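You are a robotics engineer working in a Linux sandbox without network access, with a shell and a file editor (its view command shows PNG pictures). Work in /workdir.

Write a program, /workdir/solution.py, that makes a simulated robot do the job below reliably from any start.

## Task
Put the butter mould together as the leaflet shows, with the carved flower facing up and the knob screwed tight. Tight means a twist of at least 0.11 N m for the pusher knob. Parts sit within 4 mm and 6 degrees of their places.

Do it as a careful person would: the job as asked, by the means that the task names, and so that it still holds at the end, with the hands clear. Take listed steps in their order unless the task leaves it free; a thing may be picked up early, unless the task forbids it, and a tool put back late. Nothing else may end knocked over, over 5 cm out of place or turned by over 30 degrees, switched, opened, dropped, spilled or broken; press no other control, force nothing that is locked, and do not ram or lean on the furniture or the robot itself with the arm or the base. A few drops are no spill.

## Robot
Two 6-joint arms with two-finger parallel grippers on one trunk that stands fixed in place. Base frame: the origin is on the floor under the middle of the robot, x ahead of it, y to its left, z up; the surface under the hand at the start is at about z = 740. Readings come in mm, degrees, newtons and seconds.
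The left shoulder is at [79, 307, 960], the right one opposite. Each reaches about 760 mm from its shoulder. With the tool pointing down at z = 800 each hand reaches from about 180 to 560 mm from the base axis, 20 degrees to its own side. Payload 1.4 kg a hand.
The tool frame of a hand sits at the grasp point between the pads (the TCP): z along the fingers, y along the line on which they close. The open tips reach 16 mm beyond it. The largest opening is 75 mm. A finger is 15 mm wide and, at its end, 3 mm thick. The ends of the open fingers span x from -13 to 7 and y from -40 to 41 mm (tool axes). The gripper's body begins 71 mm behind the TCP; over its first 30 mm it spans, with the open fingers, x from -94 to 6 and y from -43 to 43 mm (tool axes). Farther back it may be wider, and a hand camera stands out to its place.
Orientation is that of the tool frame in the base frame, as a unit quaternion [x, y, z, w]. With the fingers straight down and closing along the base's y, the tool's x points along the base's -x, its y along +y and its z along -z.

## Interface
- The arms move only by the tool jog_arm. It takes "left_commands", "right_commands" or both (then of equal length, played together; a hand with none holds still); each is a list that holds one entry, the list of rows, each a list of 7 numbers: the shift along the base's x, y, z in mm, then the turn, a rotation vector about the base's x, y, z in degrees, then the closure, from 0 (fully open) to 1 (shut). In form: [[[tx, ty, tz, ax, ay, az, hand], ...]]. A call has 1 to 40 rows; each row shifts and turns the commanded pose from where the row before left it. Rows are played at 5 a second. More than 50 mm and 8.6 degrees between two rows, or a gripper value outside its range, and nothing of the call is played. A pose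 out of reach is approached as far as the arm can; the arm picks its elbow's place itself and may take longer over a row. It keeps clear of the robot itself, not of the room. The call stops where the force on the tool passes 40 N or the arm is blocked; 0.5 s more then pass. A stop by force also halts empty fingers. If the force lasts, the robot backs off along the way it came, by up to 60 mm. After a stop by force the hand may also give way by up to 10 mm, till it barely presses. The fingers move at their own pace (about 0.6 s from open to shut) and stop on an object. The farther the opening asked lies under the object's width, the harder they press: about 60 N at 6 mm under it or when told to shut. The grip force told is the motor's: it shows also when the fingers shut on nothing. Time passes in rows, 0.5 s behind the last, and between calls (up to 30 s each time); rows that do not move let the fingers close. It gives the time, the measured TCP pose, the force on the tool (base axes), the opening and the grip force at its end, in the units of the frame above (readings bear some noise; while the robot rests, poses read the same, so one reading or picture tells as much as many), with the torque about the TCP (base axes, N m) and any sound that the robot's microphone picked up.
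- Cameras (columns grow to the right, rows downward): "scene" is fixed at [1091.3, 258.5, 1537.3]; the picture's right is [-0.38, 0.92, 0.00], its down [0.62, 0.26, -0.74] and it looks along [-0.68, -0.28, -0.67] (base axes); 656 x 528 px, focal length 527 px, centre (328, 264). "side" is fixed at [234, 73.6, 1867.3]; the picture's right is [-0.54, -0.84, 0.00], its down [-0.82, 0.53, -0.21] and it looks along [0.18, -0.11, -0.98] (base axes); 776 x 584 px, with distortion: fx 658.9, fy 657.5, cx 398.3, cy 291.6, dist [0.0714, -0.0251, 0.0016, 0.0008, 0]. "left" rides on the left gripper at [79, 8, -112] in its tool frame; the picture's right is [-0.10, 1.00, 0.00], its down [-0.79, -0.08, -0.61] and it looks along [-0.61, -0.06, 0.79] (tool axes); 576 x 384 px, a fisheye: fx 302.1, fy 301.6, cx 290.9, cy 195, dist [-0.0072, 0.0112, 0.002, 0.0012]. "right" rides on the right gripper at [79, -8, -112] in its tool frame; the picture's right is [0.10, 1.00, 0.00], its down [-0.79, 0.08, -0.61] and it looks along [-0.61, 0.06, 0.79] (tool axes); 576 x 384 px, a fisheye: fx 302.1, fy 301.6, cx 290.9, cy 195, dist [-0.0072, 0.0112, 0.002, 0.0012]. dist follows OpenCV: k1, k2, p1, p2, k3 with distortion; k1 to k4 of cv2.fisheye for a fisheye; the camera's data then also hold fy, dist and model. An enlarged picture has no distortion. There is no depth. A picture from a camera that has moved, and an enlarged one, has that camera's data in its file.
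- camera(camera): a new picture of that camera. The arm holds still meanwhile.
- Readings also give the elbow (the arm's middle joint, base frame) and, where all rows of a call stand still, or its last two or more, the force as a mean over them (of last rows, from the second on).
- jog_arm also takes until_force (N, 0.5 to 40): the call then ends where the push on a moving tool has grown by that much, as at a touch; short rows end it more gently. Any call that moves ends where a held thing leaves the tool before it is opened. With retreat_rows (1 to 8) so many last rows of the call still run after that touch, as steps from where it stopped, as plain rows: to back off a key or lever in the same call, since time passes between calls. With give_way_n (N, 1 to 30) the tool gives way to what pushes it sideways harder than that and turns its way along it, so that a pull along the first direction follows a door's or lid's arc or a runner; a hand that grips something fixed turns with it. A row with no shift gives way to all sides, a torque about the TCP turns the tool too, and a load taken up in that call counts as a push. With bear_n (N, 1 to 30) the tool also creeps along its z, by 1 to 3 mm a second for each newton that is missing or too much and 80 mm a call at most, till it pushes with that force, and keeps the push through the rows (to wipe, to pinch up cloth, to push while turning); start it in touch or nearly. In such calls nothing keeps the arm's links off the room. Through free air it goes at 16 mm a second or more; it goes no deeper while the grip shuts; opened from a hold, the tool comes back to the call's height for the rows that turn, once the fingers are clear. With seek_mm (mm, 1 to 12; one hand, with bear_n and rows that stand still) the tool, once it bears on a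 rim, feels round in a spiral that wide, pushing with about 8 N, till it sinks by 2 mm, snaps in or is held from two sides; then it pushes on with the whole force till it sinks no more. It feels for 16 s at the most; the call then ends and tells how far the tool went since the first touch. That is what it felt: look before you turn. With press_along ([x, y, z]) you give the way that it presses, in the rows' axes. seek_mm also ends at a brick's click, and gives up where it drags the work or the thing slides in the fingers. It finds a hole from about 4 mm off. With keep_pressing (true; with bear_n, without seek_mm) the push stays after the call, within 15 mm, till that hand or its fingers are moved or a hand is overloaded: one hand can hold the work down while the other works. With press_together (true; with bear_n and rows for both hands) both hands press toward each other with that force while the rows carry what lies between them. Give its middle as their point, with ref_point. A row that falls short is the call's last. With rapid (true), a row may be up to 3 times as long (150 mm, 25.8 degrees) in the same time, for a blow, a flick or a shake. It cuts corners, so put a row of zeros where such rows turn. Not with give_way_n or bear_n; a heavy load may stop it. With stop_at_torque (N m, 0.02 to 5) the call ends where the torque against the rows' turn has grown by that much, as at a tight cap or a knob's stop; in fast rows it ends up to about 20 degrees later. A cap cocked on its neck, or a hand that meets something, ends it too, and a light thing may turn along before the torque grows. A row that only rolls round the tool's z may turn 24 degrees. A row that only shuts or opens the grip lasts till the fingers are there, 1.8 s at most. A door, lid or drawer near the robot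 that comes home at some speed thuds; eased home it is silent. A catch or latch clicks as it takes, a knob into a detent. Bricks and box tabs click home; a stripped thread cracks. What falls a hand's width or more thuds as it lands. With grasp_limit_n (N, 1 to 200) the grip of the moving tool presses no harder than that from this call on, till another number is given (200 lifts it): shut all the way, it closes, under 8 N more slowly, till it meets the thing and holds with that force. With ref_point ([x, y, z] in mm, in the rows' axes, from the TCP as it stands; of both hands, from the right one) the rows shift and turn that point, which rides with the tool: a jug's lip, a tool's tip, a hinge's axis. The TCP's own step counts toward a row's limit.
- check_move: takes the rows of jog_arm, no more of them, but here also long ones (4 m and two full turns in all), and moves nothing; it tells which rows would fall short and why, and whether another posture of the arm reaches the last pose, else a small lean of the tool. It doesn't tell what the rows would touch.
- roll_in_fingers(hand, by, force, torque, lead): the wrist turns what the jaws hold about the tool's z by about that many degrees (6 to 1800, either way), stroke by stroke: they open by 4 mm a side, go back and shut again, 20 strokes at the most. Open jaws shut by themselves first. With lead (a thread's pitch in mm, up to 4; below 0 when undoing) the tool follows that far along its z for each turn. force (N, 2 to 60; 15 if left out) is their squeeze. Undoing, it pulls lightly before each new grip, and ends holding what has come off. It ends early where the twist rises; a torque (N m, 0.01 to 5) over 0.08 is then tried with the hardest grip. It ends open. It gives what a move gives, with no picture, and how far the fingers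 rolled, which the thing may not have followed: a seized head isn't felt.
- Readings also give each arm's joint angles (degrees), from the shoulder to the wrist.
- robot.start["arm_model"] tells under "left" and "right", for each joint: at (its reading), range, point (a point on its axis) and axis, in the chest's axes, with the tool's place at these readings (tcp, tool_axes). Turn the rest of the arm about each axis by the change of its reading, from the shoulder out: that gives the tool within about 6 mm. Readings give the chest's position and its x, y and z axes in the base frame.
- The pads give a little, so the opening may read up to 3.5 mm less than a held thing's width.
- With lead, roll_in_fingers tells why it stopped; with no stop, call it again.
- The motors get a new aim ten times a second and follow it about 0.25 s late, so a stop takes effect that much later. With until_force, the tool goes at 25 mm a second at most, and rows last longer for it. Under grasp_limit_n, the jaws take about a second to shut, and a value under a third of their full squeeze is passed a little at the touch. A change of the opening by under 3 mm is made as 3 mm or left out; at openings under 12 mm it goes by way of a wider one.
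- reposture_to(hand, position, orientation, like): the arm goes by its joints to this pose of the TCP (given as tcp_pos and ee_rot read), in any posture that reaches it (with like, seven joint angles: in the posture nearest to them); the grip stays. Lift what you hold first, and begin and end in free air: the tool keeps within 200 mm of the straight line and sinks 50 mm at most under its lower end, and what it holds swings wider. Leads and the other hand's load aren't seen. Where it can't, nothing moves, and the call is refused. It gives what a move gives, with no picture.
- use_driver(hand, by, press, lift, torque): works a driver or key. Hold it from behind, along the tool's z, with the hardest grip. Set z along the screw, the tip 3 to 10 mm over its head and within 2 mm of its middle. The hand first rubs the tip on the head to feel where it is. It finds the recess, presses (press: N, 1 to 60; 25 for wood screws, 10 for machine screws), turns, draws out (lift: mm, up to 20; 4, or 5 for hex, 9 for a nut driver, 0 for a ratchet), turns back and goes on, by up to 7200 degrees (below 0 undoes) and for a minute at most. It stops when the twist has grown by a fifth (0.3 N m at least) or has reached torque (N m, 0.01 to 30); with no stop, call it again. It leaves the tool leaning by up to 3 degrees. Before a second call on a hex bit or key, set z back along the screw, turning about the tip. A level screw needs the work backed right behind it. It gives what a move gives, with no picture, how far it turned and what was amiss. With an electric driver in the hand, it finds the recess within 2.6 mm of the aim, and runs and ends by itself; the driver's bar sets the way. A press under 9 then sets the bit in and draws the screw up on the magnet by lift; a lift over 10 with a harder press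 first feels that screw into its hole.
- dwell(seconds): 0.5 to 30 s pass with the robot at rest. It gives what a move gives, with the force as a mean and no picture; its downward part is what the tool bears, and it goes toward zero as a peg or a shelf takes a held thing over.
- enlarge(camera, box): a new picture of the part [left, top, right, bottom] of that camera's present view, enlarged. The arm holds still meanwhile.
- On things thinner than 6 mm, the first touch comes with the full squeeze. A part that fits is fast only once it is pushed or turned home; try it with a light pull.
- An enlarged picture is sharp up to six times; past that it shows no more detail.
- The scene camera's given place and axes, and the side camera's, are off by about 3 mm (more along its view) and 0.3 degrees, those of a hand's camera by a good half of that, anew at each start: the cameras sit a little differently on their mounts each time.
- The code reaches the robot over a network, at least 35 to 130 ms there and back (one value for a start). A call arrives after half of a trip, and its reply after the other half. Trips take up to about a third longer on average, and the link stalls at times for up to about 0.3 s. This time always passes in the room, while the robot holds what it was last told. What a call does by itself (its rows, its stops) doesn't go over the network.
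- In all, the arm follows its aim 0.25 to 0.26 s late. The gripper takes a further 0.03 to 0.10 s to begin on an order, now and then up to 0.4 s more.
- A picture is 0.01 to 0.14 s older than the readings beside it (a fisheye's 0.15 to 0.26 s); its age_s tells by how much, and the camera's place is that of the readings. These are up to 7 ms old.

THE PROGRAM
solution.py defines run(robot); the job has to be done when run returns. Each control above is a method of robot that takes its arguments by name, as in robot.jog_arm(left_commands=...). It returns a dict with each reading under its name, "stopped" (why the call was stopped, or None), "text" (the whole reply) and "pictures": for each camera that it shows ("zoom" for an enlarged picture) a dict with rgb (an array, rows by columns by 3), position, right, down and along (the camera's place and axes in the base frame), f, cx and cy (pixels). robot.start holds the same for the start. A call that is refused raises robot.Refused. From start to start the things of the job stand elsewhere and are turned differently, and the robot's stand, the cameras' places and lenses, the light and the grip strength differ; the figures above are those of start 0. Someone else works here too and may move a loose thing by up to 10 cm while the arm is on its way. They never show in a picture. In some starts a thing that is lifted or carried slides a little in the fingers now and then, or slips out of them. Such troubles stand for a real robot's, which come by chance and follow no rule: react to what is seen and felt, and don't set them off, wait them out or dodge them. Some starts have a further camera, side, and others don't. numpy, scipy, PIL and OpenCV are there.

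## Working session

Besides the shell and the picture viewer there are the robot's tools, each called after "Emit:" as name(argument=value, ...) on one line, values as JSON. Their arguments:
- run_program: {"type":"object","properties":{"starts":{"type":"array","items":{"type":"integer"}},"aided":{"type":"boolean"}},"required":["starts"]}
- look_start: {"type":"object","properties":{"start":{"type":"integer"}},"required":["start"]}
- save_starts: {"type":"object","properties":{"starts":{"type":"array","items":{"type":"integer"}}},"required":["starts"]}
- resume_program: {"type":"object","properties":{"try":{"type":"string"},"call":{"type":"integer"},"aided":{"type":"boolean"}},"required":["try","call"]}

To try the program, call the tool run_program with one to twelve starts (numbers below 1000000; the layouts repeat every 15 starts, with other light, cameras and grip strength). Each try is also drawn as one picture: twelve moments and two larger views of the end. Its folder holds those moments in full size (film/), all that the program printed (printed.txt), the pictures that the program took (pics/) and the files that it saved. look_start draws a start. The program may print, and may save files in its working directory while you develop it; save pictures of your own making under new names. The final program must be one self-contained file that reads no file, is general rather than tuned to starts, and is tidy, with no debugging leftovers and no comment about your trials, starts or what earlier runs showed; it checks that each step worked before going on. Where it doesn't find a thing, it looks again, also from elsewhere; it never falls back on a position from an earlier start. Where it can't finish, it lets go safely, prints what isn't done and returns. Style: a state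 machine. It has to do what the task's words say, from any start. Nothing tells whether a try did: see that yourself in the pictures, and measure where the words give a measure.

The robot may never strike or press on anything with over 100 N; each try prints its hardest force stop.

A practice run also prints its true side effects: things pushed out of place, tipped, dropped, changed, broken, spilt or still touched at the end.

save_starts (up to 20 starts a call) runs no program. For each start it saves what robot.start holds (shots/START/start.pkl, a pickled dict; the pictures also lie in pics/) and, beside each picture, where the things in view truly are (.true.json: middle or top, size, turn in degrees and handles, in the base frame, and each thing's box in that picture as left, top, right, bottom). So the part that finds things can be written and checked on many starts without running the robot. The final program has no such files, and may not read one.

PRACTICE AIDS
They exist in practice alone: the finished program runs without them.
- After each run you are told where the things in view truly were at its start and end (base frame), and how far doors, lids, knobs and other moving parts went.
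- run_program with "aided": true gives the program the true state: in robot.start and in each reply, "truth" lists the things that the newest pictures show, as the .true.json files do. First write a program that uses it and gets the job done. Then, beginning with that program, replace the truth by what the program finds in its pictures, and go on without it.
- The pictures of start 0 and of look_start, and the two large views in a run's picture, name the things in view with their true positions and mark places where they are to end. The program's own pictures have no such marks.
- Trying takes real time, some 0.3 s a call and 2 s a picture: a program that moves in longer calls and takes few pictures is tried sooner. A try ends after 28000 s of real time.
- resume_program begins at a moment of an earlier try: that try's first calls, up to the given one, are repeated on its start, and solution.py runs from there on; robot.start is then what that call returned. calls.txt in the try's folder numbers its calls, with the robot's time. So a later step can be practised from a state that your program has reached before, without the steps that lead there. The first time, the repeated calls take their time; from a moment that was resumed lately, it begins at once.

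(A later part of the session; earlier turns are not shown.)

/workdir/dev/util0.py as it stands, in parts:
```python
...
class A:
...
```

```bash
cd /workdir; cut -c1-150 runs/003_start1/printed.txt | head -52; python3 -c "
import cv2,numpy as np,glob
fs=sorted(glob.glob('runs/003_start1/pics/*.png'))[4:]
print(fs)
ims=[cv2.imread(f) for f in fs]
print([i.shape for i in ims])
ims.append(ims[0]*0)
cv2.imwrite('tmp/a.png',np.vstack([np.hstack(ims[0:3]),np.hstack(ims[3:6])]))
"; cat runs/003_start1/pics/*zoom.json
```

```text
go right [ 358. -139.  900.] err [-1.9  1.2 -0.3] [0.11 0.23 0.34] F [-3.8, -2.2, -1.0] None [] 1.9s
clock: 2.0
left_tcp_pos: [300.0, 393.1, 962.4]
left_ee_rot: [-0.001, 1.0, 0.003, -0.004]
left_force: [-0.5, 0.8, -0.8]
left_moment: [0.05, -0.01, -0.02]
left_width: 75.0
left_finger_force: 0.1
left_joint angles: [-17.9, 6.3, 0.0, 102.0, 72.0, 90.4, -17.8]
left_elbow: [105.8, 314.9, 1221.9]
right_tcp_pos: [356.1, -137.8, 899.7]
right_ee_rot: [-0.003, 1.0, 0.001, -0.002]
right_force: [-3.8, -2.2, -1.0]
right_moment: [0.08, 0.03, 0.05]
right_width: 75.0
right_finger_force: 0.1
right_joint angles: [25.5, 25.2, 0.0, 92.1, 62.8, 89.9, 25.2]
right_elbow: [178.9, -243.1, 1199.1]
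right joints allow a turn about the tool's z of: [90.0, -150.0]
chest position: [0.2, 0.2, 960.1]
chest axes: [[1.0, 0.0, 0.0], [0.0, 1.0, 0.0], [0.0, 0.0, 1.0]]
['stopped', 'text', 'clock', 'left_tcp_pos', 'left_ee_rot', 'left_force', 'left_moment', 'left_width', 'left_finger_force', 'left_joint angles', 'left
pic 1.7
zoom 1.4
zoom 1.5
zoom 1.2
go left [488. 303. 860.] err [ 2.4  1.3 -0.1] [ 0.   -0.46 -0.34] F [-6.5, 0.5, -0.3] None [] 2.3s
pic 1.7
go right [ 359. -139.  900.] err [-1.4  0.9  0.3] [0.11 0.   0.23] F [-4.9, -1.1, -0.3] None [] 1.4s
go right [ 360. -139.  900.] err [-1.1  1.1 -0.3] [0.11 0.   0.23] F [-3.7, -1.1, -0.5] None [] 1.6s
go right [ 361. -139.  900.] err [-0.4  1.3 -0.1] [ 0.11 -0.11  0.11] F [-3.3, -2.2, -1.6] None [] 1.0s
go right [ 362. -139.  900.] err [-0.3  1.1 -0.6] [ 0.11 -0.11  0.  ] F [-4.2, -1.7, -0.6] None [] 1.7s
go right [ 363. -139.  900.] err [0.9 1.4 0. ] [ 0.23 -0.23 -0.11] F [-4.7, -2.5, -1.2] None [] 1.0s
go right [ 362. -139.  900.] err [1.8 1.2 0.2] [ 0.23 -0.23 -0.11] F [1.0, 1.0, 0.5] None [] 0.9s
go right [ 361. -139.  900.] err [ 1.8  1.8 -0.2] [ 0.11 -0.11  0.  ] F [2.3, 1.7, 0.5] None [] 1.1s
go right [ 360. -139.  900.] err [ 0.2  0.7 -0.9] [0.   0.23 0.  ] F [4.8, 1.5, 0.2] None [] 2.1s
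go right [ 359. -139.  900.] err [ 0.8  0.7 -0.6] [0.   0.23 0.  ] F [4.1, 2.2, 0.7] None [] 1.4s
go right [ 358. -139.  900.] err [ 0.8  0.7 -0.3] [0.   0.23 0.11] F [3.2, 1.8, 0.3] None [] 1.1s
go right [ 357. -139.  900.] err [-0.5 -0.3 -0.4] [-0.11  0.23  0.11] F [5.9, 2.5, 0.0] None [] 1.1s
go right [ 360. -139.  900.] err [-0.2  1.   0.8] [ 0.11 -0.11  0.11] F [-3.8, -0.7, -0.4] None [] 1.6s
go right [ 363. -139.  900.] err [0.4 1.2 0.6] [ 0.23 -0.23 -0.11] F [-4.7, -1.6, -1.8] None [] 1.1s
go right [ 360. -139.  900.] err [-0.4  0.2 -0.2] [0.   0.23 0.  ] F [3.2, 2.1, -0.2] None [] 2.1s
go right [ 357. -139.  900.] err [-0.2  0.   0.2] [-0.11  0.34  0.11] F [3.3, 1.1, -0.7] None [] 1.4s
go right [ 357. -138.  900.] err [-1.2 -0.3 -0.4] [-0.11  0.34  0.23] F [0.9, 0.6, -0.5] None [] 1.3s
go right [ 357. -137.  900.] err [-1.1 -1.3 -0.3] [-0.11  0.34  0.23] F [1.2, -0.1, -0.9] None [] 1.2s
go right [ 357. -136.  900.] err [-1.  -0.5  0. ] [0.   0.23 0.34] F [-0.9, -1.0, -0.6] None [] 1.2s
go right [ 357. -135.  900.] err [-0.1 -0.4  0.7] [0.   0.11 0.23] F [-1.9, -1.3, 0.2] None [] 1.2s
go right [ 357. -134.  900.] err [-0.1  0.   0.9] [0.11 0.   0.23] F [0.3, 0.0, 1.2] None [] 1.9s
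go right [ 357. -135.  900.] err [-0.1  0.8  0.8] [0.11 0.   0.23] F [-1.5, -0.8, 0.9] None [] 1.2s
go right [ 357. -136.  900.] err [-0.4  0.4 -0.1] [0.   0.23 0.11] F [0.6, 0.5, 0.1] None [] 1.2s
go right [ 357. -137.  900.] err [-0.4  1.4 -0.1] [0.   0.23 0.11] F [-0.3, 0.7, 0.1] None [] 1.3s
go right [ 357. -138.  900.] err [-0.8  1.3 -0.3] [-0.11  0.34 -0.11] F [4.6, 2.6, 0.0] None [] 1.3s
['runs/003_start1/pics/002_right.png', 'runs/003_start1/pics/003_zoom.png', 'runs/003_start1/pics/004_zoom.png', 'runs/003_start1/pics/005_zoom.png', 'runs/003_start1/pics/007_left.png']
[(384, 576, 3), (576, 576, 3), (576, 576, 3), (576, 576, 3), (384, 576, 3)]
{"position": [277.9, -147.1, 1012.3], "right": [-0.1014, 0.9949, 0.002], "down": [0.7893, 0.0793, 0.6089], "along": [0.6056, 0.0632, -0.7933], "f": 510.8, "cx": 289.8, "cy": 368.1, "age_s": 0.19}{"position": [277.9, -147.1, 1012.3], "right": [-0.1014, 0.9949, 0.002], "down": [0.7892, 0.0793, 0.609], "along": [0.6056, 0.0632, -0.7933], "f": 134.3, "cx": 287.8, "cy": 287.8, "age_s": 0.214}{"position": [277.9, -147.1, 1012.3], "right": [-0.1014, 0.9949, 0.002], "down": [0.7892, 0.0792, 0.609], "along": [0.6056, 0.0632, -0.7933], "f": 298.6, "cx": 640.1, "cy": 640.1, "age_s": 0.204}Traceback (most recent call last):
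  File "<string>", line 8, in <module>
    cv2.imwrite('tmp/a.png',np.vstack([np.hstack(ims[0:3]),np.hstack(ims[3:6])]))
                                       ~~~~~~~~~^^^^^^^^^^
    return _nx.concatenate(arrs, 1, dtype=dtype, casting=casting)
           ~~~~~~~~~~~~~~~^^^^^^^^^^^^^^^^^^^^^^^^^^^^^^^^^^^^^^^
ValueError: all the input array dimensions except for the concatenation axis must match exactly, but along dimension 0, the array at index 0 has size 384 and the array at index 1 has size 576
```

View /workdir/tmp/a.png

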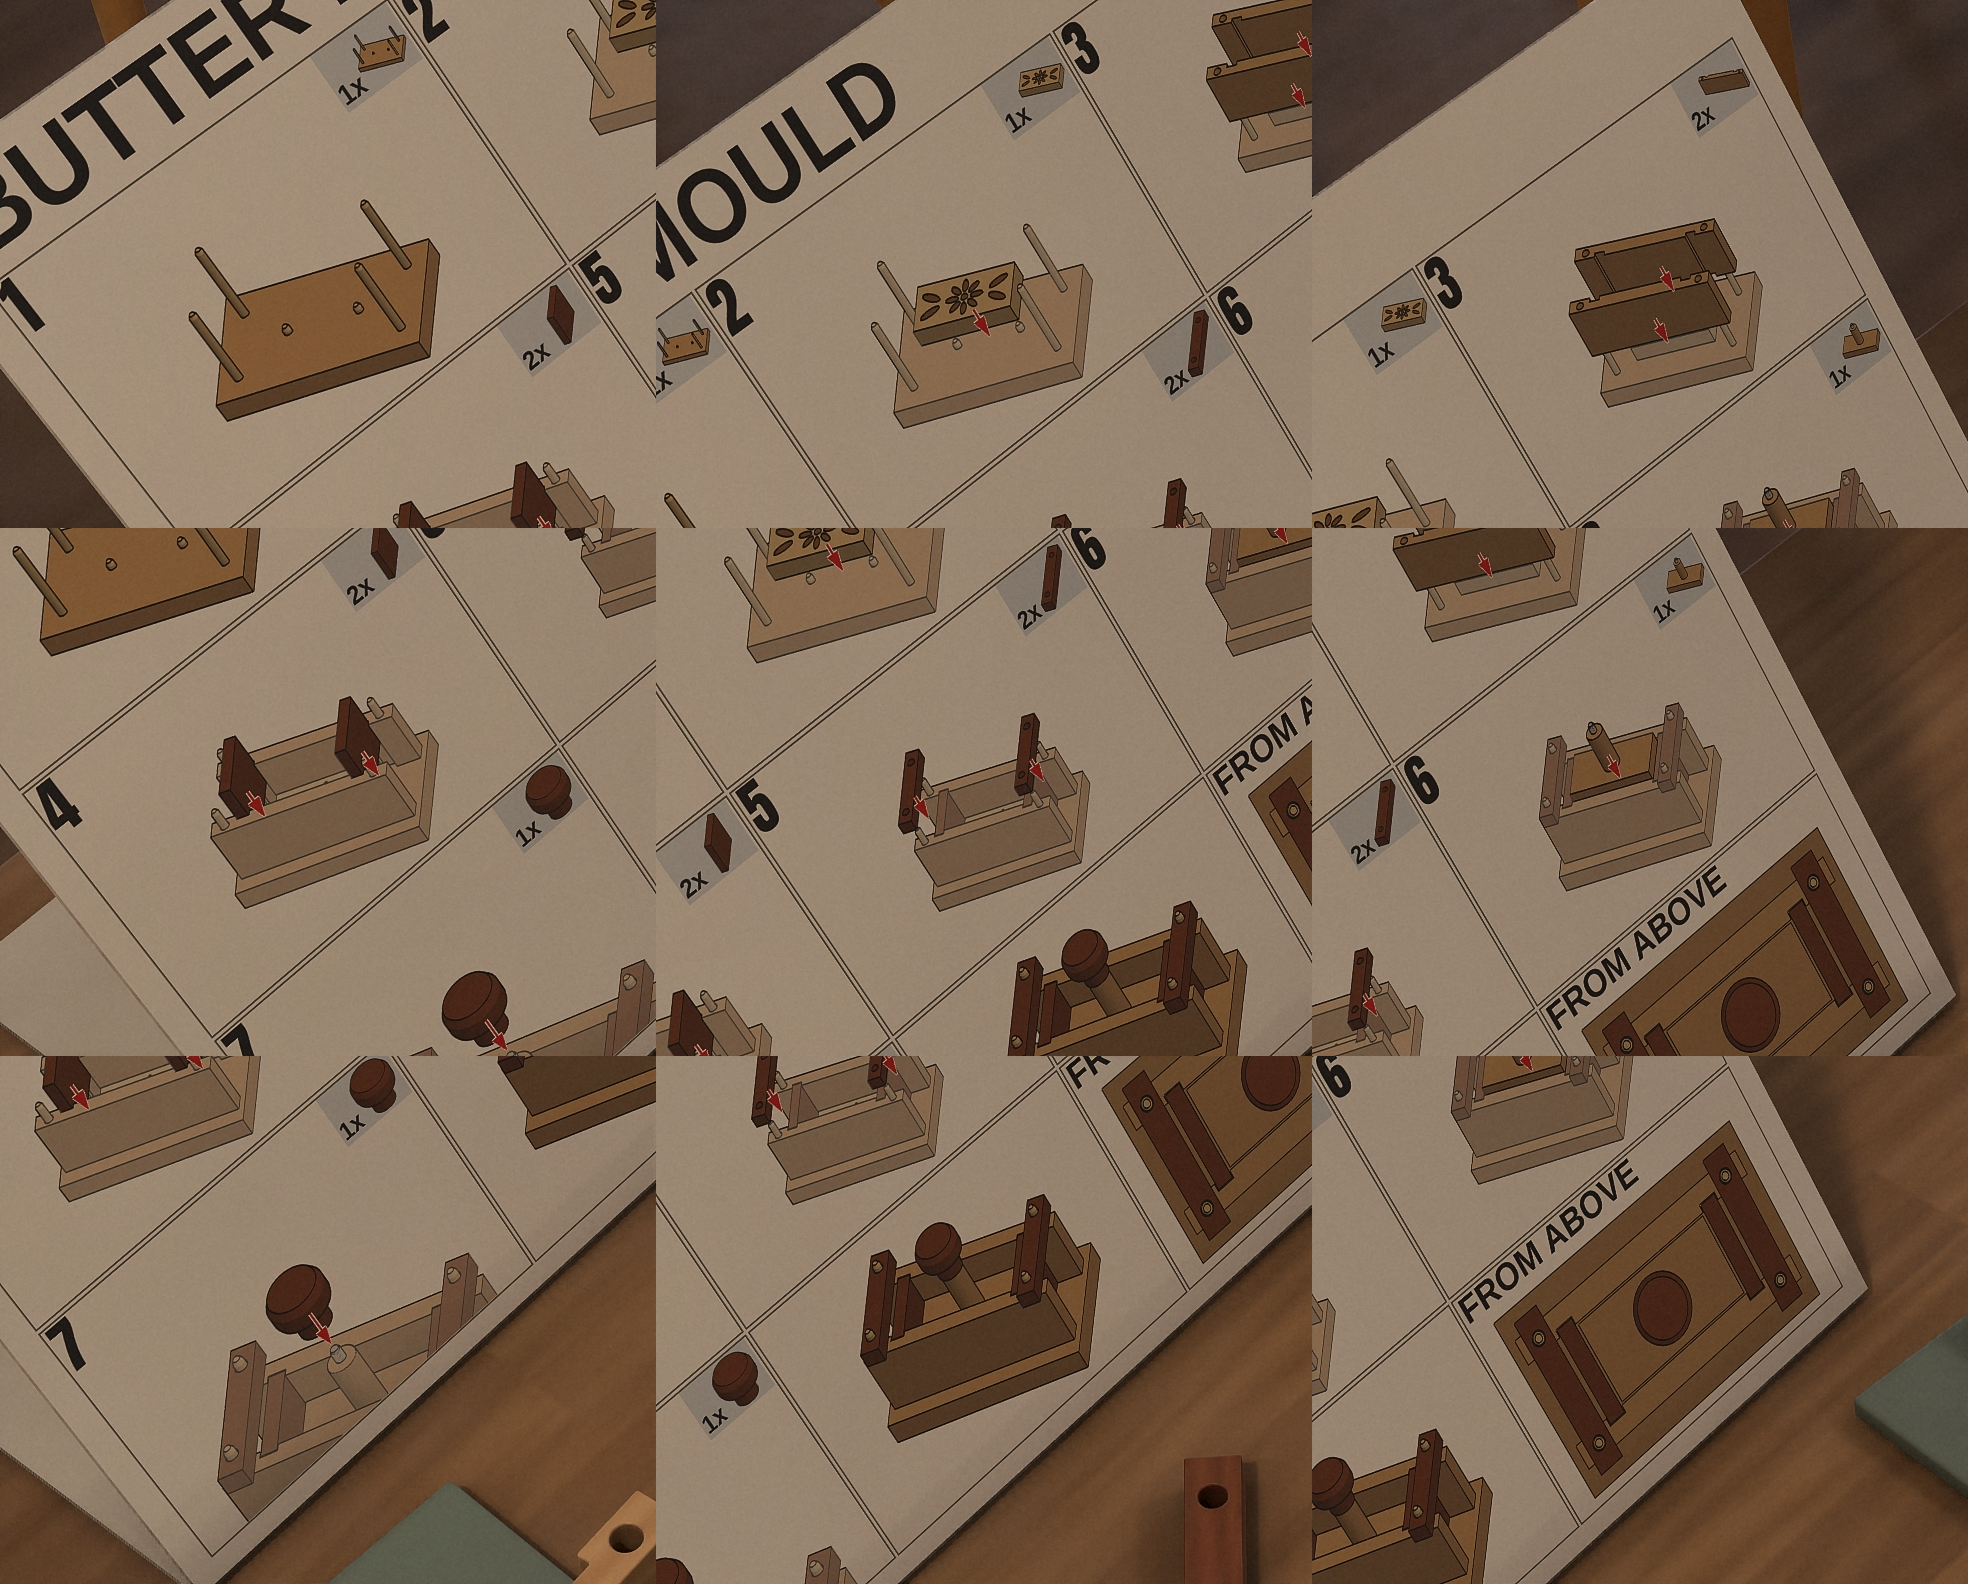

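```bash
cd /workdir; cat > dev/mont.py <<'EOF'
import cv2,numpy as np,sys
def mont(ims,out,cols=3,scale=1.0,labels=None):
    ims=[cv2.imread(i) if isinstance(i,str) else i for i in ims]
    H=max(i.shape[0] for i in ims); W=max(i.shape[1] for i in ims)
    rows=(len(ims)+cols-1)//cols
    M=np.zeros((rows*H,min(cols,len(ims))*W,3),np.uint8)
    for k,i in enumerate(ims):
        y,x=k//cols*H,k%cols*W
        M[y:y+i.shape[0],x:x+i.shape[1]]=i
        if labels: cv2.putText(M,str(labels[k]),(x+4,y+16),0,0.55/min(scale,1),(0,255,255),1 if scale>0.7 else 2)
    if scale!=1: M=cv2.resize(M,None,fx=scale,fy=scale,interpolation=cv2.INTER_AREA if scale<1 else cv2.INTER_CUBIC)
    cv2.imwrite(out,M)
if __name__=='__main__':
    fs=sys.argv[4:]
    mont(fs,sys.argv[1],int(sys.argv[2]),float(sys.argv[3]),[f.split('/')[-1][:-4] for f in fs])
EOF
python3 dev/mont.py tmp/a.png 3 1 runs/003_start1/pics/00[2-7]*.png
```

```text
(no output)
```

View /workdir/tmp/a.png

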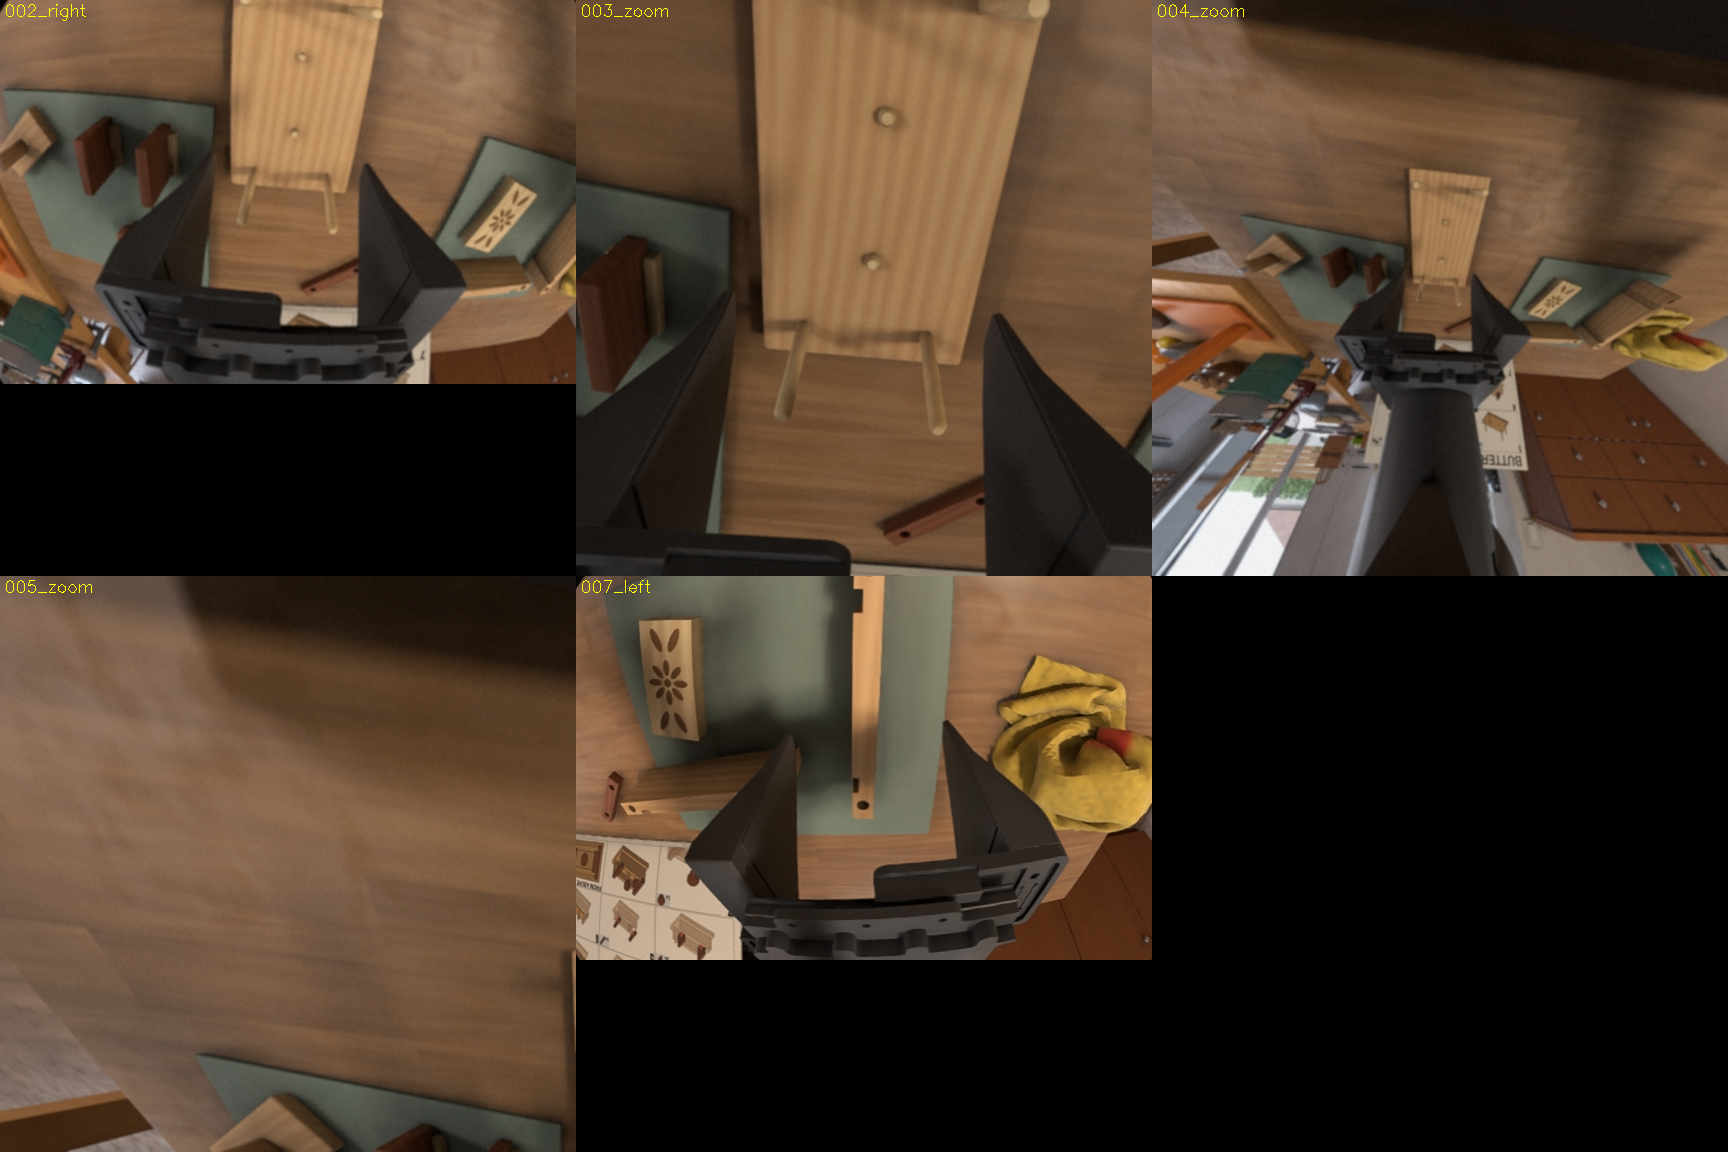

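```bash
cd /workdir; ls runs/003_start1; cat > tmp/k.py <<'EOF'
import pickle,numpy as np
from scipy.spatial.transform import Rotation as Rot
np.set_printoptions(precision=2,suppress=True,linewidth=200)
for s in (0,3,7,13):
    st=pickle.load(open(f'shots/{s}/start.pkl','rb'))
    for h in('left','right'):
        m=st['arm_model'][h]; P=np.array(m['point']);A=np.array(m['axis']);q=m['at']
        tcp=np.array(m['tcp']);ax=np.array(m['tool_axes']).T
        # closest point of axis 6 and 7
        t=np.linalg.lstsq(np.c_[A[5],-A[6]],P[6]-P[5],rcond=None)[0]; W=P[5]+t[0]*A[5]
        u=P[3]-P[1]; f=P[4]-P[3]
        rad=np.cross(A[1],[0,0,1])
        ang=lambda v:np.degrees(np.arctan2(v@rad,v[2]))
        print(s,h,np.array(q),'r0 %.1f'%((P[1]-P[0])@rad),'L %.1f %.1f %.1f'%(np.linalg.norm(u),np.linalg.norm(f),np.linalg.norm(W-P[4])),'off',np.array([ang(u)-q[1],ang(f)-q[1]-q[3],(ang(W-P[4])-q[1]-q[3]-q[4]+180)%360-180]),'lat',np.array([(p-P[0])@A[1] for p in(P[1],P[3],P[4],W)]),'tcp',ax.T@(tcp-W),ax.T@A[6], np.degrees(np.arccos(ax[:,2]@A[1])), np.degrees(np.arctan2(rad[1],rad[0])))
    for c in('left','right'):
        p=st['pictures'][c]; R=Rot.from_quat(st[c+'_ee_rot']).as_matrix()
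        print('   cam',c,R.T@(p['position']-st[c+'_tcp_pos']),R.T@p['along'],R.T@p['right'],p['f'],p['cx'],p['cy'],p['rgb'].shape,p.get('model'))
    p=st['pictures']['side'];print('   side',p['position'],p['f'],p['rgb'].shape,p.get('model'))
EOF
python3 tmp/k.py
```

```text
calls.txt
film
film.png
log.pkl
pics
printed.txt
solution.py
0 left [-19.13   6.06   0.   101.82  71.89  90.56 -18.73] r0 20.0 L 264.0 252.2 74.0 off [ -0.   -13.77  -0.  ] lat [-0.05  0.02 -0.05  0.  ] tcp [ 43.97   0.02 166.31] [ 0.  0. -1.] 89.44474134713126 19.134305996070214
0 right [ 0.19  8.88  0.   90.41 80.48 89.73 -0.11] r0 20.0 L 264.0 252.3 74.0 off [ -0.01 -13.77  -0.05] lat [ 0.04  0.01  0.   -0.03] tcp [ 44.04   0.05 166.37] [ 0. -0.  1.] 89.72571259665446 0.18334586862300745
   cam left [  79.16    6.9  -112.04] [-0.61 -0.06  0.79] [-0.1  1.  -0. ] 302.1 290.9 195.0 (384, 576, 3) fisheye
   cam right [  78.2    -7.86 -112.46] [-0.61  0.06  0.79] [0.1 1.  0. ] 302.1 290.9 195.0 (384, 576, 3) fisheye
   side [ 234.    73.6 1867.3] 658.9 (584, 776, 3) radial
3 left [-16.1    6.34   0.   102.18  71.73  90.35 -15.86] r0 20.0 L 264.0 252.2 74.0 off [ -0.   -13.77  -0.02] lat [-0.04 -0.03 -0.05 -0.04] tcp [ 43.94  -0.01 166.33] [ 0. -0. -1.] 89.65458457130846 16.104366805853385
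3 right [-51.35   2.82   0.   105.42  71.51  90.44 -50.99] r0 20.0 L 264.0 252.3 74.0 off [ -0.01 -13.76   0.01] lat [ 0.02  0.04  0.08 -0.03] tcp [ 43.97   0.   166.39] [ 0. -0.  1.] 90.44107872647616 -51.35361415223467
   cam left [  78.44    8.19 -111.89] [-0.61 -0.06  0.79] [-0.1  1.   0. ] 302.1 290.9 195.0 (384, 576, 3) fisheye
   cam right [  79.01   -6.77 -112.44] [-0.61  0.06  0.79] [0.1 1.  0. ] 302.1 290.9 195.0 (384, 576, 3) fisheye
   side [ 254.5  -29.4 1885.3] 654.0 (584, 776, 3) radial
7 left [ -9.58   6.75   0.   101.77  71.56  90.43  -9.29] r0 20.0 L 264.0 252.3 73.9 off [  0.   -13.75  -0.01] lat [-0.02  0.01 -0.02  0.03] tcp [ 44.04  -0.01 166.39] [ 0.  0. -1.] 89.5731086885075 9.578175755214389
7 right [-10.93  11.32   0.    90.43  78.23  90.25 -11.12] r0 20.0 L 264.0 252.2 74.0 off [  0.   -13.75  -0.07] lat [-0.02  0.01  0.    0.02] tcp [ 44.06  -0.01 166.31] [0. 0. 1.] 90.25188451724401 -10.929022448730121
   cam left [  78.71    6.94 -112.05] [-0.61 -0.06  0.79] [-0.1  1.  -0. ] 302.1 290.9 195.0 (384, 576, 3) fisheye
   cam right [  77.53   -8.07 -112.65] [-0.61  0.06  0.79] [ 0.1  1.  -0. ] 302.1 290.9 195.0 (384, 576, 3) fisheye
   side [ 464.5 -500.7 2189.2] 691.2 (584, 776, 3) radial
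13 left [ -8.88   6.97   0.   101.24  72.01  90.37  -8.59] r0 20.0 L 263.9 252.3 74.0 off [ -0.01 -13.78   0.03] lat [ 0.01 -0.03 -0.07 -0.01] tcp [ 43.96   0.06 166.29] [-0. -0. -1.] 89.62743729786264 8.882074385286245
13 right [-62.25  21.42   0.    82.44  75.76  90.31 -61.93] r0 20.0 L 264.0 252.2 74.1 off [ -0.01 -13.77  -0.05] lat [-0.01  0.01 -0.01 -0.08] tcp [ 43.93  -0.01 166.31] [-0. -0.  1.] 90.307886082535 -62.25106606860204
   cam left [  78.75    6.88 -111.59] [-0.61 -0.06  0.79] [-0.1  1.   0. ] 302.1 290.9 195.0 (384, 576, 3) fisheye
   cam right [  77.99   -7.27 -112.89] [-0.61  0.06  0.79] [0.1 1.  0. ] 302.1 290.9 195.0 (384, 576, 3) fisheye
   side [-175.3  400.2 1561.2] 779.8 (584, 776, 3) radial
```

Emit:
save_starts(starts=[15,16,17,18,19,20,21,22,23,24,25,26,27,28,29,100,1001,20002,300003,777])

```text
shots/15: start.pkl, pics/000_scene.true.json, pics/000_right.true.json, pics/000_left.true.json, pics/000_side.true.json
shots/16: start.pkl, pics/000_scene.true.json, pics/000_right.true.json, pics/000_left.true.json, pics/000_side.true.json
shots/17: start.pkl, pics/000_scene.true.json, pics/000_right.true.json, pics/000_left.true.json, pics/000_side.true.json
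shots/18: start.pkl, pics/000_scene.true.json, pics/000_right.true.json, pics/000_left.true.json, pics/000_side.true.json
shots/19: start.pkl, pics/000_scene.true.json, pics/000_right.true.json, pics/000_left.true.json, pics/000_side.true.json
shots/20: start.pkl, pics/000_scene.true.json, pics/000_right.true.json, pics/000_left.true.json, pics/000_side.true.json
shots/21: start.pkl, pics/000_scene.true.json, pics/000_right.true.json, pics/000_left.true.json, pics/000_side.true.json
shots/22: start.pkl, pics/000_scene.true.json, pics/000_right.true.json, pics/000_left.true.json, pics/000_side.true.json
shots/23: start.pkl, pics/000_scene.true.json, pics/000_right.true.json, pics/000_left.true.json, pics/000_side.true.json
shots/24: start.pkl, pics/000_scene.true.json, pics/000_right.true.json, pics/000_left.true.json, pics/000_side.true.json
shots/25: start.pkl, pics/000_scene.true.json, pics/000_right.true.json, pics/000_left.true.json, pics/000_side.true.json
shots/26: start.pkl, pics/000_scene.true.json, pics/000_right.true.json, pics/000_left.true.json, pics/000_side.true.json
shots/27: start.pkl, pics/000_scene.true.json, pics/000_right.true.json, pics/000_left.true.json, pics/000_side.true.json
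shots/28: start.pkl, pics/000_scene.true.json, pics/000_right.true.json, pics/000_left.true.json, pics/000_side.true.json
shots/29: start.pkl, pics/000_scene.true.json, pics/000_right.true.json, pics/000_left.true.json, pics/000_side.true.json
shots/100: start.pkl, pics/000_scene.true.json, pics/000_right.true.json, pics/000_left.true.json, pics/000_side.true.json
shots/1001: start.pkl, pics/000_scene.true.json, pics/000_right.true.json, pics/000_left.true.json, pics/000_side.true.json
shots/20002: start.pkl, pics/000_scene.true.json, pics/000_right.true.json, pics/000_left.true.json, pics/000_side.true.json
shots/300003: start.pkl, pics/000_scene.true.json, pics/000_right.true.json, pics/000_left.true.json, pics/000_side.true.json
shots/777: start.pkl, pics/000_scene.true.json, pics/000_right.true.json, pics/000_left.true.json, pics/000_side.true.json
```

```bash
cd /workdir; cat > tmp/k.py <<'EOF'
import pickle,numpy as np,json,glob,os
np.set_printoptions(precision=0,suppress=True,linewidth=200)
for s in sorted(map(int,os.listdir('shots')),key=lambda s:(s%15,s)):
    st=pickle.load(open(f'shots/{s}/start.pkl','rb'))
    th={}
    for f in sorted(glob.glob(f'shots/{s}/pics/*.true.json')):
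        for t in json.load(open(f))['things']: th[t['name']]=t
    p=st['pictures']; b=th['butter mould base']; l=th.get('butter mould leaflet',{})
    print(s%15,s,p['scene']['position'],round(p['scene']['f']),p['side']['position'],round(p['side']['f']),p['right']['f'],b['centre'],b['yaw'],l.get('centre'),l.get('size'),l.get('yaw'))
EOF
python3 tmp/k.py
```

```text
0 0 [1091.  258. 1537.] 527 [ 234.   74. 1867.] 659 302.1 [426.0, -87.0, 790.0] -133.0 None None None
0 15 [ -22. 1130. 2076.] 725 [  26. -414. 2139.] 780 302.1 [426.0, -87.0, 790.0] -133.0 None None None
1 1 [  78.  371. 1678.] 640 [ 598.   73. 1825.] 619 302.1 [358.0, -139.0, 790.0] 1.0 None None None
1 16 [ 239. -603. 1682.] 485 [   1. -143. 2146.] 780 302.1 [358.0, -139.0, 790.0] 1.0 None None None
2 2 [ 376.  606. 1598.] 634 [ 279. -428. 1841.] 542 302.1 [395.0, -126.0, 790.0] 13.0 None None None
2 17 [ 890.  606. 1436.] 559 [ 147.  -10. 1857.] 581 302.1 [395.0, -126.0, 790.0] 13.0 None None None
3 3 [ 221. -825. 1524.] 558 [ 254.  -29. 1885.] 654 302.1 [401.0, -139.0, 790.0] -152.0 None None None
3 18 [ 105. -944. 1880.] 725 [ 157. -323. 1831.] 594 302.1 [401.0, -139.0, 790.0] -152.0 None None None
3 300003 [ 189.  468. 1696.] 497 [ 596. -184. 1888.] 536 302.1 [401.0, -139.0, 790.0] -152.0 None None None
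4 4 [ 229. -852. 1615.] 537 [ 230. -190. 1907.] 599 302.1 [371.0, -178.0, 790.0] -178.0 None None None
4 19 [  22. -795. 1587.] 640 [ -19. -441. 2172.] 780 302.1 [371.0, -178.0, 790.0] -178.0 None None None
5 5 [  -93. -1122.  1613.] 725 [ 608. -149. 1898.] 533 302.1 [393.0, -108.0, 790.0] -154.0 None None None
5 20 [ 264.  633. 1434.] 637 [ 136.   39. 1808.] 690 302.1 [393.0, -108.0, 790.0] -154.0 None None None
6 6 [ 374. -695. 1684.] 505 [ 231.  -44. 1869.] 584 302.1 [489.0, -97.0, 790.0] -130.0 None None None
6 21 [ 363. -830. 1549.] 531 [ 338.  -90. 1894.] 611 302.1 [489.0, -97.0, 790.0] -130.0 None None None
7 7 [  44.  369. 1663.] 705 [ 464. -501. 2189.] 691 302.1 [395.0, -190.0, 790.0] 118.0 None None None
7 22 [ 206. -659. 1707.] 514 [  -8.   27. 2161.] 780 302.1 [395.0, -190.0, 790.0] 118.0 None None None
7 20002 [1213. -674. 1778.] 725 [ 261. -401. 1796.] 515 302.1 [395.0, -190.0, 790.0] 118.0 None None None
8 8 [  32.  356. 1715.] 715 [ 160. -438. 1840.] 653 302.1 [335.0, -204.0, 790.0] 15.0 None None None
8 23 [1001. -143. 1706.] 632 [ 207. -254. 1893.] 658 302.1 [335.0, -204.0, 790.0] 15.0 None None None
9 9 [ -31.  321. 1674.] 677 [ 708.   13. 1846.] 671 302.1 [366.0, -194.0, 790.0] 144.0 None None None
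9 24 [ 275. -920. 1504.] 545 [ 211. -338. 1866.] 586 302.1 [366.0, -194.0, 790.0] 144.0 None None None
10 10 [ -65. 1064. 2120.] 725 [ 224. -314. 1886.] 671 302.1 [351.0, -179.0, 790.0] 89.0 None None None
10 25 [ 154. -845. 1571.] 601 [ 150.  -96. 1852.] 653 302.1 [351.0, -179.0, 790.0] 89.0 None None None
10 100 [ -110. -1202.  2180.] 725 [ 215.   55. 1850.] 662 302.1 [351.0, -179.0, 790.0] 89.0 None None None
11 11 [1034. -297. 1547.] 547 [ 226.  -39. 1844.] 628 302.1 [311.0, -142.0, 790.0] 4.0 None None None
11 26 [ 105.  818. 1800.] 725 [ 242. -404. 1788.] 519 302.1 [311.0, -142.0, 790.0] 4.0 None None None
11 1001 [ 120.  691. 1917.] 725 [  96.   -6. 2174.] 780 302.1 [311.0, -142.0, 790.0] 4.0 None None None
12 12 [ -134. -1120.  1703.] 725 [ 203.  125. 1887.] 632 302.1 [334.0, -175.0, 790.0] -28.0 None None None
12 27 [ 106.  372. 1756.] 679 [ -82. -214. 2202.] 780 302.1 [334.0, -175.0, 790.0] -28.0 None None None
12 777 [ -197. -1170.  1584.] 725 [ 557. -166. 1924.] 640 302.1 [334.0, -175.0, 790.0] -29.0 None None None
13 13 [ 937. -708. 1525.] 566 [-175.  400. 1561.] 780 302.1 [307.0, -181.0, 790.0] 12.0 None None None
13 28 [ 202. -697. 1741.] 514 [ 203.  -40. 1905.] 685 302.1 [307.0, -181.0, 790.0] 12.0 None None None
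14 14 [  11. -898. 1847.] 722 [ 261.  160. 1859.] 670 302.1 [415.0, -98.0, 790.0] -150.0 None None None
14 29 [ 327. -618. 1717.] 516 [ 166.  179. 1827.] 583 302.1 [415.0, -98.0, 790.0] -150.0 None None None
```

```bash
cd /workdir; mkdir -p src; cat > src/a_geom.py <<'EOF'
import cv2
import numpy as np
from scipy.spatial import ConvexHull
from scipy.spatial.transform import Rotation


# ---------------------------------------------------------------- rigid motions (mm, degrees)

def vec(*values):
    return np.array(values, float)


def unit(v):
    return v / np.maximum(np.linalg.norm(v, axis=-1, keepdims=True), 1e-12)


def rot(degrees):
    """Rotation matrix of a rotation vector."""
    return cv2.Rodrigues(np.radians(np.asarray(degrees, float)))[0]


def turn_of(R):
    """Rotation vector of a rotation matrix."""
    return np.degrees(Rotation.from_matrix(R).as_rotvec())


def frame(p=(0, 0, 0), R=None):
    T = np.eye(4)
    T[:3, 3] = p
    if R is not None:
        T[:3, :3] = R
    return T


def flat(x, y, z, yaw=0.0):
    return frame((x, y, z), rot((0, 0, yaw)))


def spin(rx, ry, rz):
    return frame(R=rot((rx, ry, rz)))


def inv(T):
    return frame(-T[:3, :3].T @ T[:3, 3], T[:3, :3].T)


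def apply(T, points):
    return np.asarray(points, float) @ T[:3, :3].T + T[:3, 3]


def raised(T, dz):
    return frame((0, 0, dz)) @ T


def nudged(T, step):
    """T shifted by step[:3] and turned about its own origin by step[3:], in the parent's axes."""
    return frame(T[:3, 3] + step[:3], rot(step[3:]) @ T[:3, :3])


def offset(A, B):
    """The step that nudges B into A."""
    return np.r_[A[:3, 3] - B[:3, 3], turn_of(A[:3, :3] @ B[:3, :3].T)]


def yaw_of(T):
    return np.degrees(np.arctan2(T[1, 0], T[0, 0]))


def tilt_of(T):
    return np.degrees(np.arccos(np.clip(T[2, 2], -1, 1)))


def wrap(angle, period=360.0):
    return (angle + period / 2) % period - period / 2


DOWN = spin(0, 180, 0)
EOF
cat > src/b_kin.py <<'EOF'


# ---------------------------------------------------------------- arm kinematics

class Linkage:
    """Closed-form kinematics of one arm: a swivel, three pitch joints, a yaw and a roll."""

    def __init__(self, model, chest):
        keep = [0, 1, 3, 4, 5, 6]
        self.at = np.array(model['at'], float)[keep]
        self.range = np.array(model['range'], float)[keep]
        self.points = apply(chest, np.array(model['point'], float)[keep])
        self.axes = unit(np.array(model['axis'], float)[keep] @ chest[:3, :3].T)
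        u, _, vt = np.linalg.svd(np.array(model['tool_axes'], float).T)
        self.tool = chest @ frame(model['tcp'], u @ vt)
        P, A = self.points, self.axes
        t = np.linalg.lstsq(np.c_[A[4], -A[5]], P[5] - P[4], rcond=None)[0]
        wrist = P[4] + t[0] * A[4]
        outward = np.cross(A[1], (0, 0, 1))
        self.foot = np.r_[P[0, :2], P[1, 2]]
        self.stub = (P[1] - P[0]) @ outward
        links = [P[2] - P[1], P[3] - P[2], wrist - P[3]]
        self.lengths = [np.linalg.norm(v) for v in links]
        self.bend = np.degrees(np.arctan2(links[1] @ outward, links[1][2])) - self.at[1] - self.at[2]
        self.wrist = apply(inv(self.tool), wrist)
        self.sense = np.sign(A[0, 2])

    def forward(self, q):
        """Tool pose, and each joint's point and axis, at these joint angles."""
        T = np.eye(4)
        points, axes = [], []
        for p, a, change in zip(self.points, self.axes, q - self.at):
            points.append(apply(T, p))
            axes.append(T[:3, :3] @ a)
            R = rot(a * change)
            T = T @ frame(p - R @ p, R)
        return T @ self.tool, np.array(points), np.array(axes)

    def inverse(self, T):
        """Joint angles for a tool pose, and the degrees left to the nearest limit (below 0: unreachable)."""
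        w = apply(T, self.wrist) - self.foot
        swivel = np.arctan2(w[1], w[0])
        outward, across = vec(np.cos(swivel), np.sin(swivel), 0), vec(-np.sin(swivel), np.cos(swivel), 0)
        z = T[:3, 2]
        pitch = np.arctan2(z @ outward, z[2]) % (2 * np.pi)
        yaw = np.arccos(np.clip(z @ across, -1, 1))
        back = unit(np.cross(across, z))
        roll = np.arctan2(-(T[:3, 1] @ back), T[:3, 0] @ back)
        a, b, c = self.lengths
        r, h = w @ outward - self.stub - c * np.sin(pitch), w[2] - c * np.cos(pitch)
        span = np.hypot(r, h)
        elbow = np.arccos(np.clip((span ** 2 - a * a - b * b) / (2 * a * b), -1, 1))
        shoulder = np.arctan2(r, h) - np.arctan2(b * np.sin(elbow), a + b * np.cos(elbow))
        q = np.degrees([self.sense * swivel, shoulder, elbow, pitch - shoulder - elbow, yaw, self.sense * roll])
        q[2] -= self.bend
        q[3] += self.bend
        room = min((q - self.range[:, 0]).min(), (self.range[:, 1] - q).min(), 0.5 * (a + b - span))
        return q, room
EOF
cat > dev/load.py <<'EOF'
import glob,os,pickle,json,sys,numpy as np
np.set_printoptions(precision=2,suppress=True,linewidth=200)
for _f in sorted(glob.glob('/workdir/src/*.py')):
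    exec(compile(open(_f).read(),_f,'exec'))
exec(open('/workdir/dev/mont.py').read().split("if __name__")[0])
def start(s): return pickle.load(open(f'/workdir/shots/{s}/start.pkl','rb'))
def truth(s):
    th={}
    for f in sorted(glob.glob(f'/workdir/shots/{s}/pics/*.true.json')):
        for t in json.load(open(f))['things']: th[(t['name'],tuple(t['centre']))]=t
    return list(th.values())
EOF
cat > tmp/k.py <<'EOF'
exec(open('dev/load.py').read())
st=start(1); log=pickle.load(open('runs/003_start1/log.pkl','rb'))
for h in('left','right'):
    L=Linkage(st['arm_model'][h],frame(st['chest position']))
    for i in range(5):
        q=L.at+np.random.uniform(-30,30,6)
        T=L.forward(q)[0]; print(h,q,L.inverse(T)[0]-q)
    for e in log[::10]:
        r=e[-1]
        if h+'_tcp_pos' in r:
            T=frame(r[h+'_tcp_pos'],Rotation.from_quat(r[h+'_ee_rot']).as_matrix())
            q=np.array(r[h+'_joint angles'])[[0,1,3,4,5,6]]
            print(offset(L.forward(q)[0],T),L.inverse(T)[0]-q)
print(log[1][-1].keys(), log[2][-1].keys())
EOF
python3 tmp/k.py
```

```text
left [-36.64  17.73  83.89  87.24  87.34 -39.69] [ 0.01  0.01 -0.01 -0.    5.33  0.  ]
left [-41.17 -17.18 127.29  86.25  85.41 -41.31] [ 0.01  0.01 -0.01  0.    9.2   0.01]
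left [-42.98  17.56  86.42  63.03  89.68 -42.65] [ 0.01  0.01 -0.01 -0.    0.64  0.  ]
left [-34.17 -12.46  92.96  86.8  116.07 -30.65] [  0.01   0.01  -0.01   0.   -52.14   0.01]
left [-19.33 -12.17 119.49  63.13  79.7  -34.91] [ 0.01  0.01 -0.01 -0.   20.61  0.01]
[ 0.5   0.04  0.15 -0.06 -0.05 -0.02] [ 0.02 -0.06  0.12 -0.02 -0.87  0.04]
[-0.28  0.14 -0.    0.    0.06  0.14] [ 0.04  0.02 -0.03 -0.05  0.01 -0.11]
[ 0.09  0.15  0.46  0.   -0.04  0.03] [ 0.02  0.05  0.04 -0.04  0.   -0.  ]
[-0.1   0.14 -0.18 -0.    0.04  0.03] [ 0.02 -0.02  0.01 -0.03  0.   -0.  ]
[-0.38  0.14 -0.34 -0.    0.14  0.03] [ 0.02 -0.08  0.05 -0.11  0.   -0.  ]
[-0.08  0.24 -0.44 -0.    0.14  0.03] [ 0.04 -0.17  0.19 -0.17  0.    0.01]
right [-17.95 -15.54 113.54  81.46  70.94  18.82] [ 0.01  0.01 -0.01 -0.   -0.01  0.01]
right [  7.24 -16.8  103.27  42.03  74.29   5.7 ] [ 0.    0.01 -0.01  0.01 -0.    0.  ]
right [ 16.35   2.53 118.54  90.37 115.    16.4 ] [ 0.    0.01 -0.01  0.   -0.01  0.  ]
right [-22.62  28.76 128.94  95.03  94.53  17.87] [ 0.    0.01 -0.01 -0.   -0.01  0.  ]
right [21.83 21.88 80.63 67.15 92.34 10.05] [ 0.    0.01 -0.01  0.01 -0.    0.  ]
[ 0.47  0.44 -0.04 -0.06 -0.09 -0.05] [-0.06 -0.06  0.1   0.02 -0.1  -0.11]
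[ 0.14  0.33  0.37  0.06 -0.02 -0.  ] [-0.01  0.02  0.07 -0.04  0.04 -0.01]
[ 0.35  0.34  0.58  0.05 -0.09 -0.  ] [-0.02  0.04  0.09 -0.03  0.   -0.02]
[ 0.08  0.23 -0.29  0.08 -0.02  0.01] [-0.    0.01 -0.08  0.13  0.05  0.01]
[ 0.63  0.15 -0.01 -0.04 -0.02  0.04] [-0.   -0.13  0.19 -0.06 -0.05  0.04]
[ 0.38 -0.15  0.12  0.03 -0.04 -0.07] [ 0.06  0.01  0.02  0.02  0.01 -0.01]
dict_keys(['stopped', 'text', 'taken', 'pictures']) dict_keys(['stopped', 'text', '1.69 times; it has an f, cx and cy of its own', 'pictures'])
```

```bash
cd /workdir; sed -i 's/yaw = np.arccos(np.clip(z @ across, -1, 1))/yaw = np.arccos(np.clip(self.sense * z @ across, -1, 1))/' src/b_kin.py
cat > dev/util1.py <<'EOF'

import pickle,time
def campose(p): 
    u,_,vt=np.linalg.svd(np.c_[p['right'],p['down'],p['along']]); return frame(p['position'],u@vt)
def project_raw(p,X):
    X=np.atleast_2d(X).astype(float); K=np.array([[p['f'],0,p['cx']],[0,p.get('fy',p['f']),p['cy']],[0,0,1]])
    if p.get('model')=='fisheye': return cv2.fisheye.projectPoints(X[None],np.zeros(3),np.zeros(3),K,np.array(p['dist'],float))[0][0]
    return cv2.projectPoints(X,np.zeros(3),np.zeros(3),K,np.array(p.get('dist',np.zeros(5)),float))[0][:,0]
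class A:
    def __init__(s,robot):
        s.robot=robot; s.r=robot.start
        s.cmd={h:s.read(h) for h in('left','right')}; s.g={'left':0,'right':0}; s.log=[('start',robot.start)]
        s.L={h:Linkage(s.r['arm_model'][h],frame(s.r['chest position'])) for h in s.cmd}
        s.mount={h:inv(s.cmd[h])@campose(s.r['pictures'][h]) for h in s.cmd}
    def read(s,h): return frame(s.r[h+'_tcp_pos'],Rotation.from_quat(s.r[h+'_ee_rot']).as_matrix())
    def go(s,h,T,g=None,step=40,hold=2,**kw):
        q,room=s.L[h].inverse(T)
        if room<0: print('unreachable',T[:3,3],q); return None
        if g is not None: s.g[h]=g
        d=offset(T,s.cmd[h])
        n=int(max(1,np.ceil(np.linalg.norm(d[:3])/step),np.ceil(np.linalg.norm(d[3:])/8)))
        rows=[[*map(float,d/n),s.g[h]]]*n+[[0,0,0,0,0,0,s.g[h]]]*hold
        s.r=s.robot.jog_arm(**{h+'_commands':[rows]},**kw)
        s.cmd[h]=T
        print('go',h,np.round(T[:3,3],1),'err',np.round(offset(s.read(h),T),1),'F',s.r[h+'_force'],s.r['stopped'],s.r[h+'_width'])
        s.log.append(('go',h,T,s.r))
        return s.r
    def zoom(s,c,box,tag=''):
        r=s.robot.enlarge(camera=c,box=[int(round(b)) for b in box]); s.log.append(('zoom',c,tag,r['pictures']['zoom'],s.r)); return r
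    def at(s,c,X,size,tag=''):
        p=s.robot.start['pictures'][c]
        C=s.cmd[c]@s.mount[c] if c in s.cmd else campose(p)
        x=apply(inv(C),X); H,W=p['rgb'].shape[:2]
        uv=project_raw(p,[x+[-size/2,0,0],x+[size/2,0,0],x])
        box=[max(uv[0,0],0),max(uv[2,1]-8,0),min(uv[1,0],W),min(uv[2,1]+8,H)]
        if box[2]-box[0]<16 or box[3]-box[1]<8: print('out of view',tag); return
        try: return s.zoom(c,box,tag)
        except s.robot.Refused as e: print(e,box)
    def save(s):
        pickle.dump(s.log,open('log.pkl','wb'))
EOF
cat src/a_geom.py src/b_kin.py dev/util1.py - > solution.py <<'EOF'
def tool(p,yaw,pitch=0,roll=0): return flat(*p,yaw)@spin(roll,-pitch,0)@DOWN
def run(robot):
    a=A(robot)
    th=robot.start['truth']
    a.go('right',tool((200,-560,1000),-50)); a.go('left',tool((200,560,1000),50))
    for t in th[:10]:
        for c in('scene','side'):
            a.at(c,t['centre'],max(t['size'])*1.35+30,t['name'])
    # gripper views
    for yaw in(0,60,-60):
        a.go('right',tool((400,-139,930),yaw)); a.at('scene',(420,-139,1010),330,'grip')
    a.go('right',tool((400,-139,930),30),g=1,hold=4); a.at('scene',(420,-139,1010),330,'grip')
    a.zoom('right',[100,150,476,200],'shut')
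    a.g['right']=0
    # closeups
    for p,yaw,pit,X,size,tag in [((358,-139,880),0,0,(358,-139,780),260,'base'),((358,-139,880),0,0,(438,-104,820),70,'post'),((358,-139,880),0,0,(393,-139,760),70,'peg'),
        ((330,-139,900),90,0,(358,-139,780),260,'base'),((430,-271,850),0,0,(430,-271,790),130,'end'),((430,-271,850),60,0,(430,-271,790),130,'end'),
        ((426,-482,870),-58,0,(426,-482,790),150,'pusher'),((426,-482,870),-58,0,(426,-482,815),60,'stud'),((360,-482,850),0,0,(426,-482,790),150,'pusher'),
        ((470,-329,860),0,0,(550,-329,770),100,'knob'),((560,-329,850),0,20,(550,-329,770),100,'knob'),((600,-344,830),0,30,(638,-344,760),160,'tie')]:
        a.go('right',tool(p,yaw,pit)); a.at('right',X,size,tag)
    a.go('right',tool((400,-300,950),0))
    for p,yaw,pit,X,size,tag in [((400,303,950),0,0,(488,303,790),250,'side'),((488,303,860),0,0,(488,303,790),250,'side'),((488,303,860),0,0,(420,309,809),70,'hole'),
         ((488,303,860),-50,0,(488,303,790),250,'side'),((488,303,860),50,0,(488,303,790),250,'side'),((468,138,860),-14,0,(468,138,760),160,'plate'),((400,138,860),-14,0,(468,138,760),160,'plate')]:
        a.go('left',tool(p,yaw,pit)); a.at('left',X,size,tag)
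    a.go('left',tool((300,400,950),0))
    # error model
    rng=np.random.default_rng(0); k=0
    while k<28:
        T=tool((358+rng.uniform(-60,120),-139+rng.uniform(-90,90),rng.uniform(900,990)),rng.uniform(-80,130),rng.uniform(-10,25),rng.uniform(-15,15))
        if a.L['right'].inverse(T)[1]<5 or abs(a.L['right'].inverse(T)[0][5]-a.L['right'].inverse(a.cmd['right'])[0][5])>150: continue
        a.go('right',T); a.at('right',(358,-139,780),330,'cal'); k+=1
    a.save()
EOF
```

```text
(no output)
```

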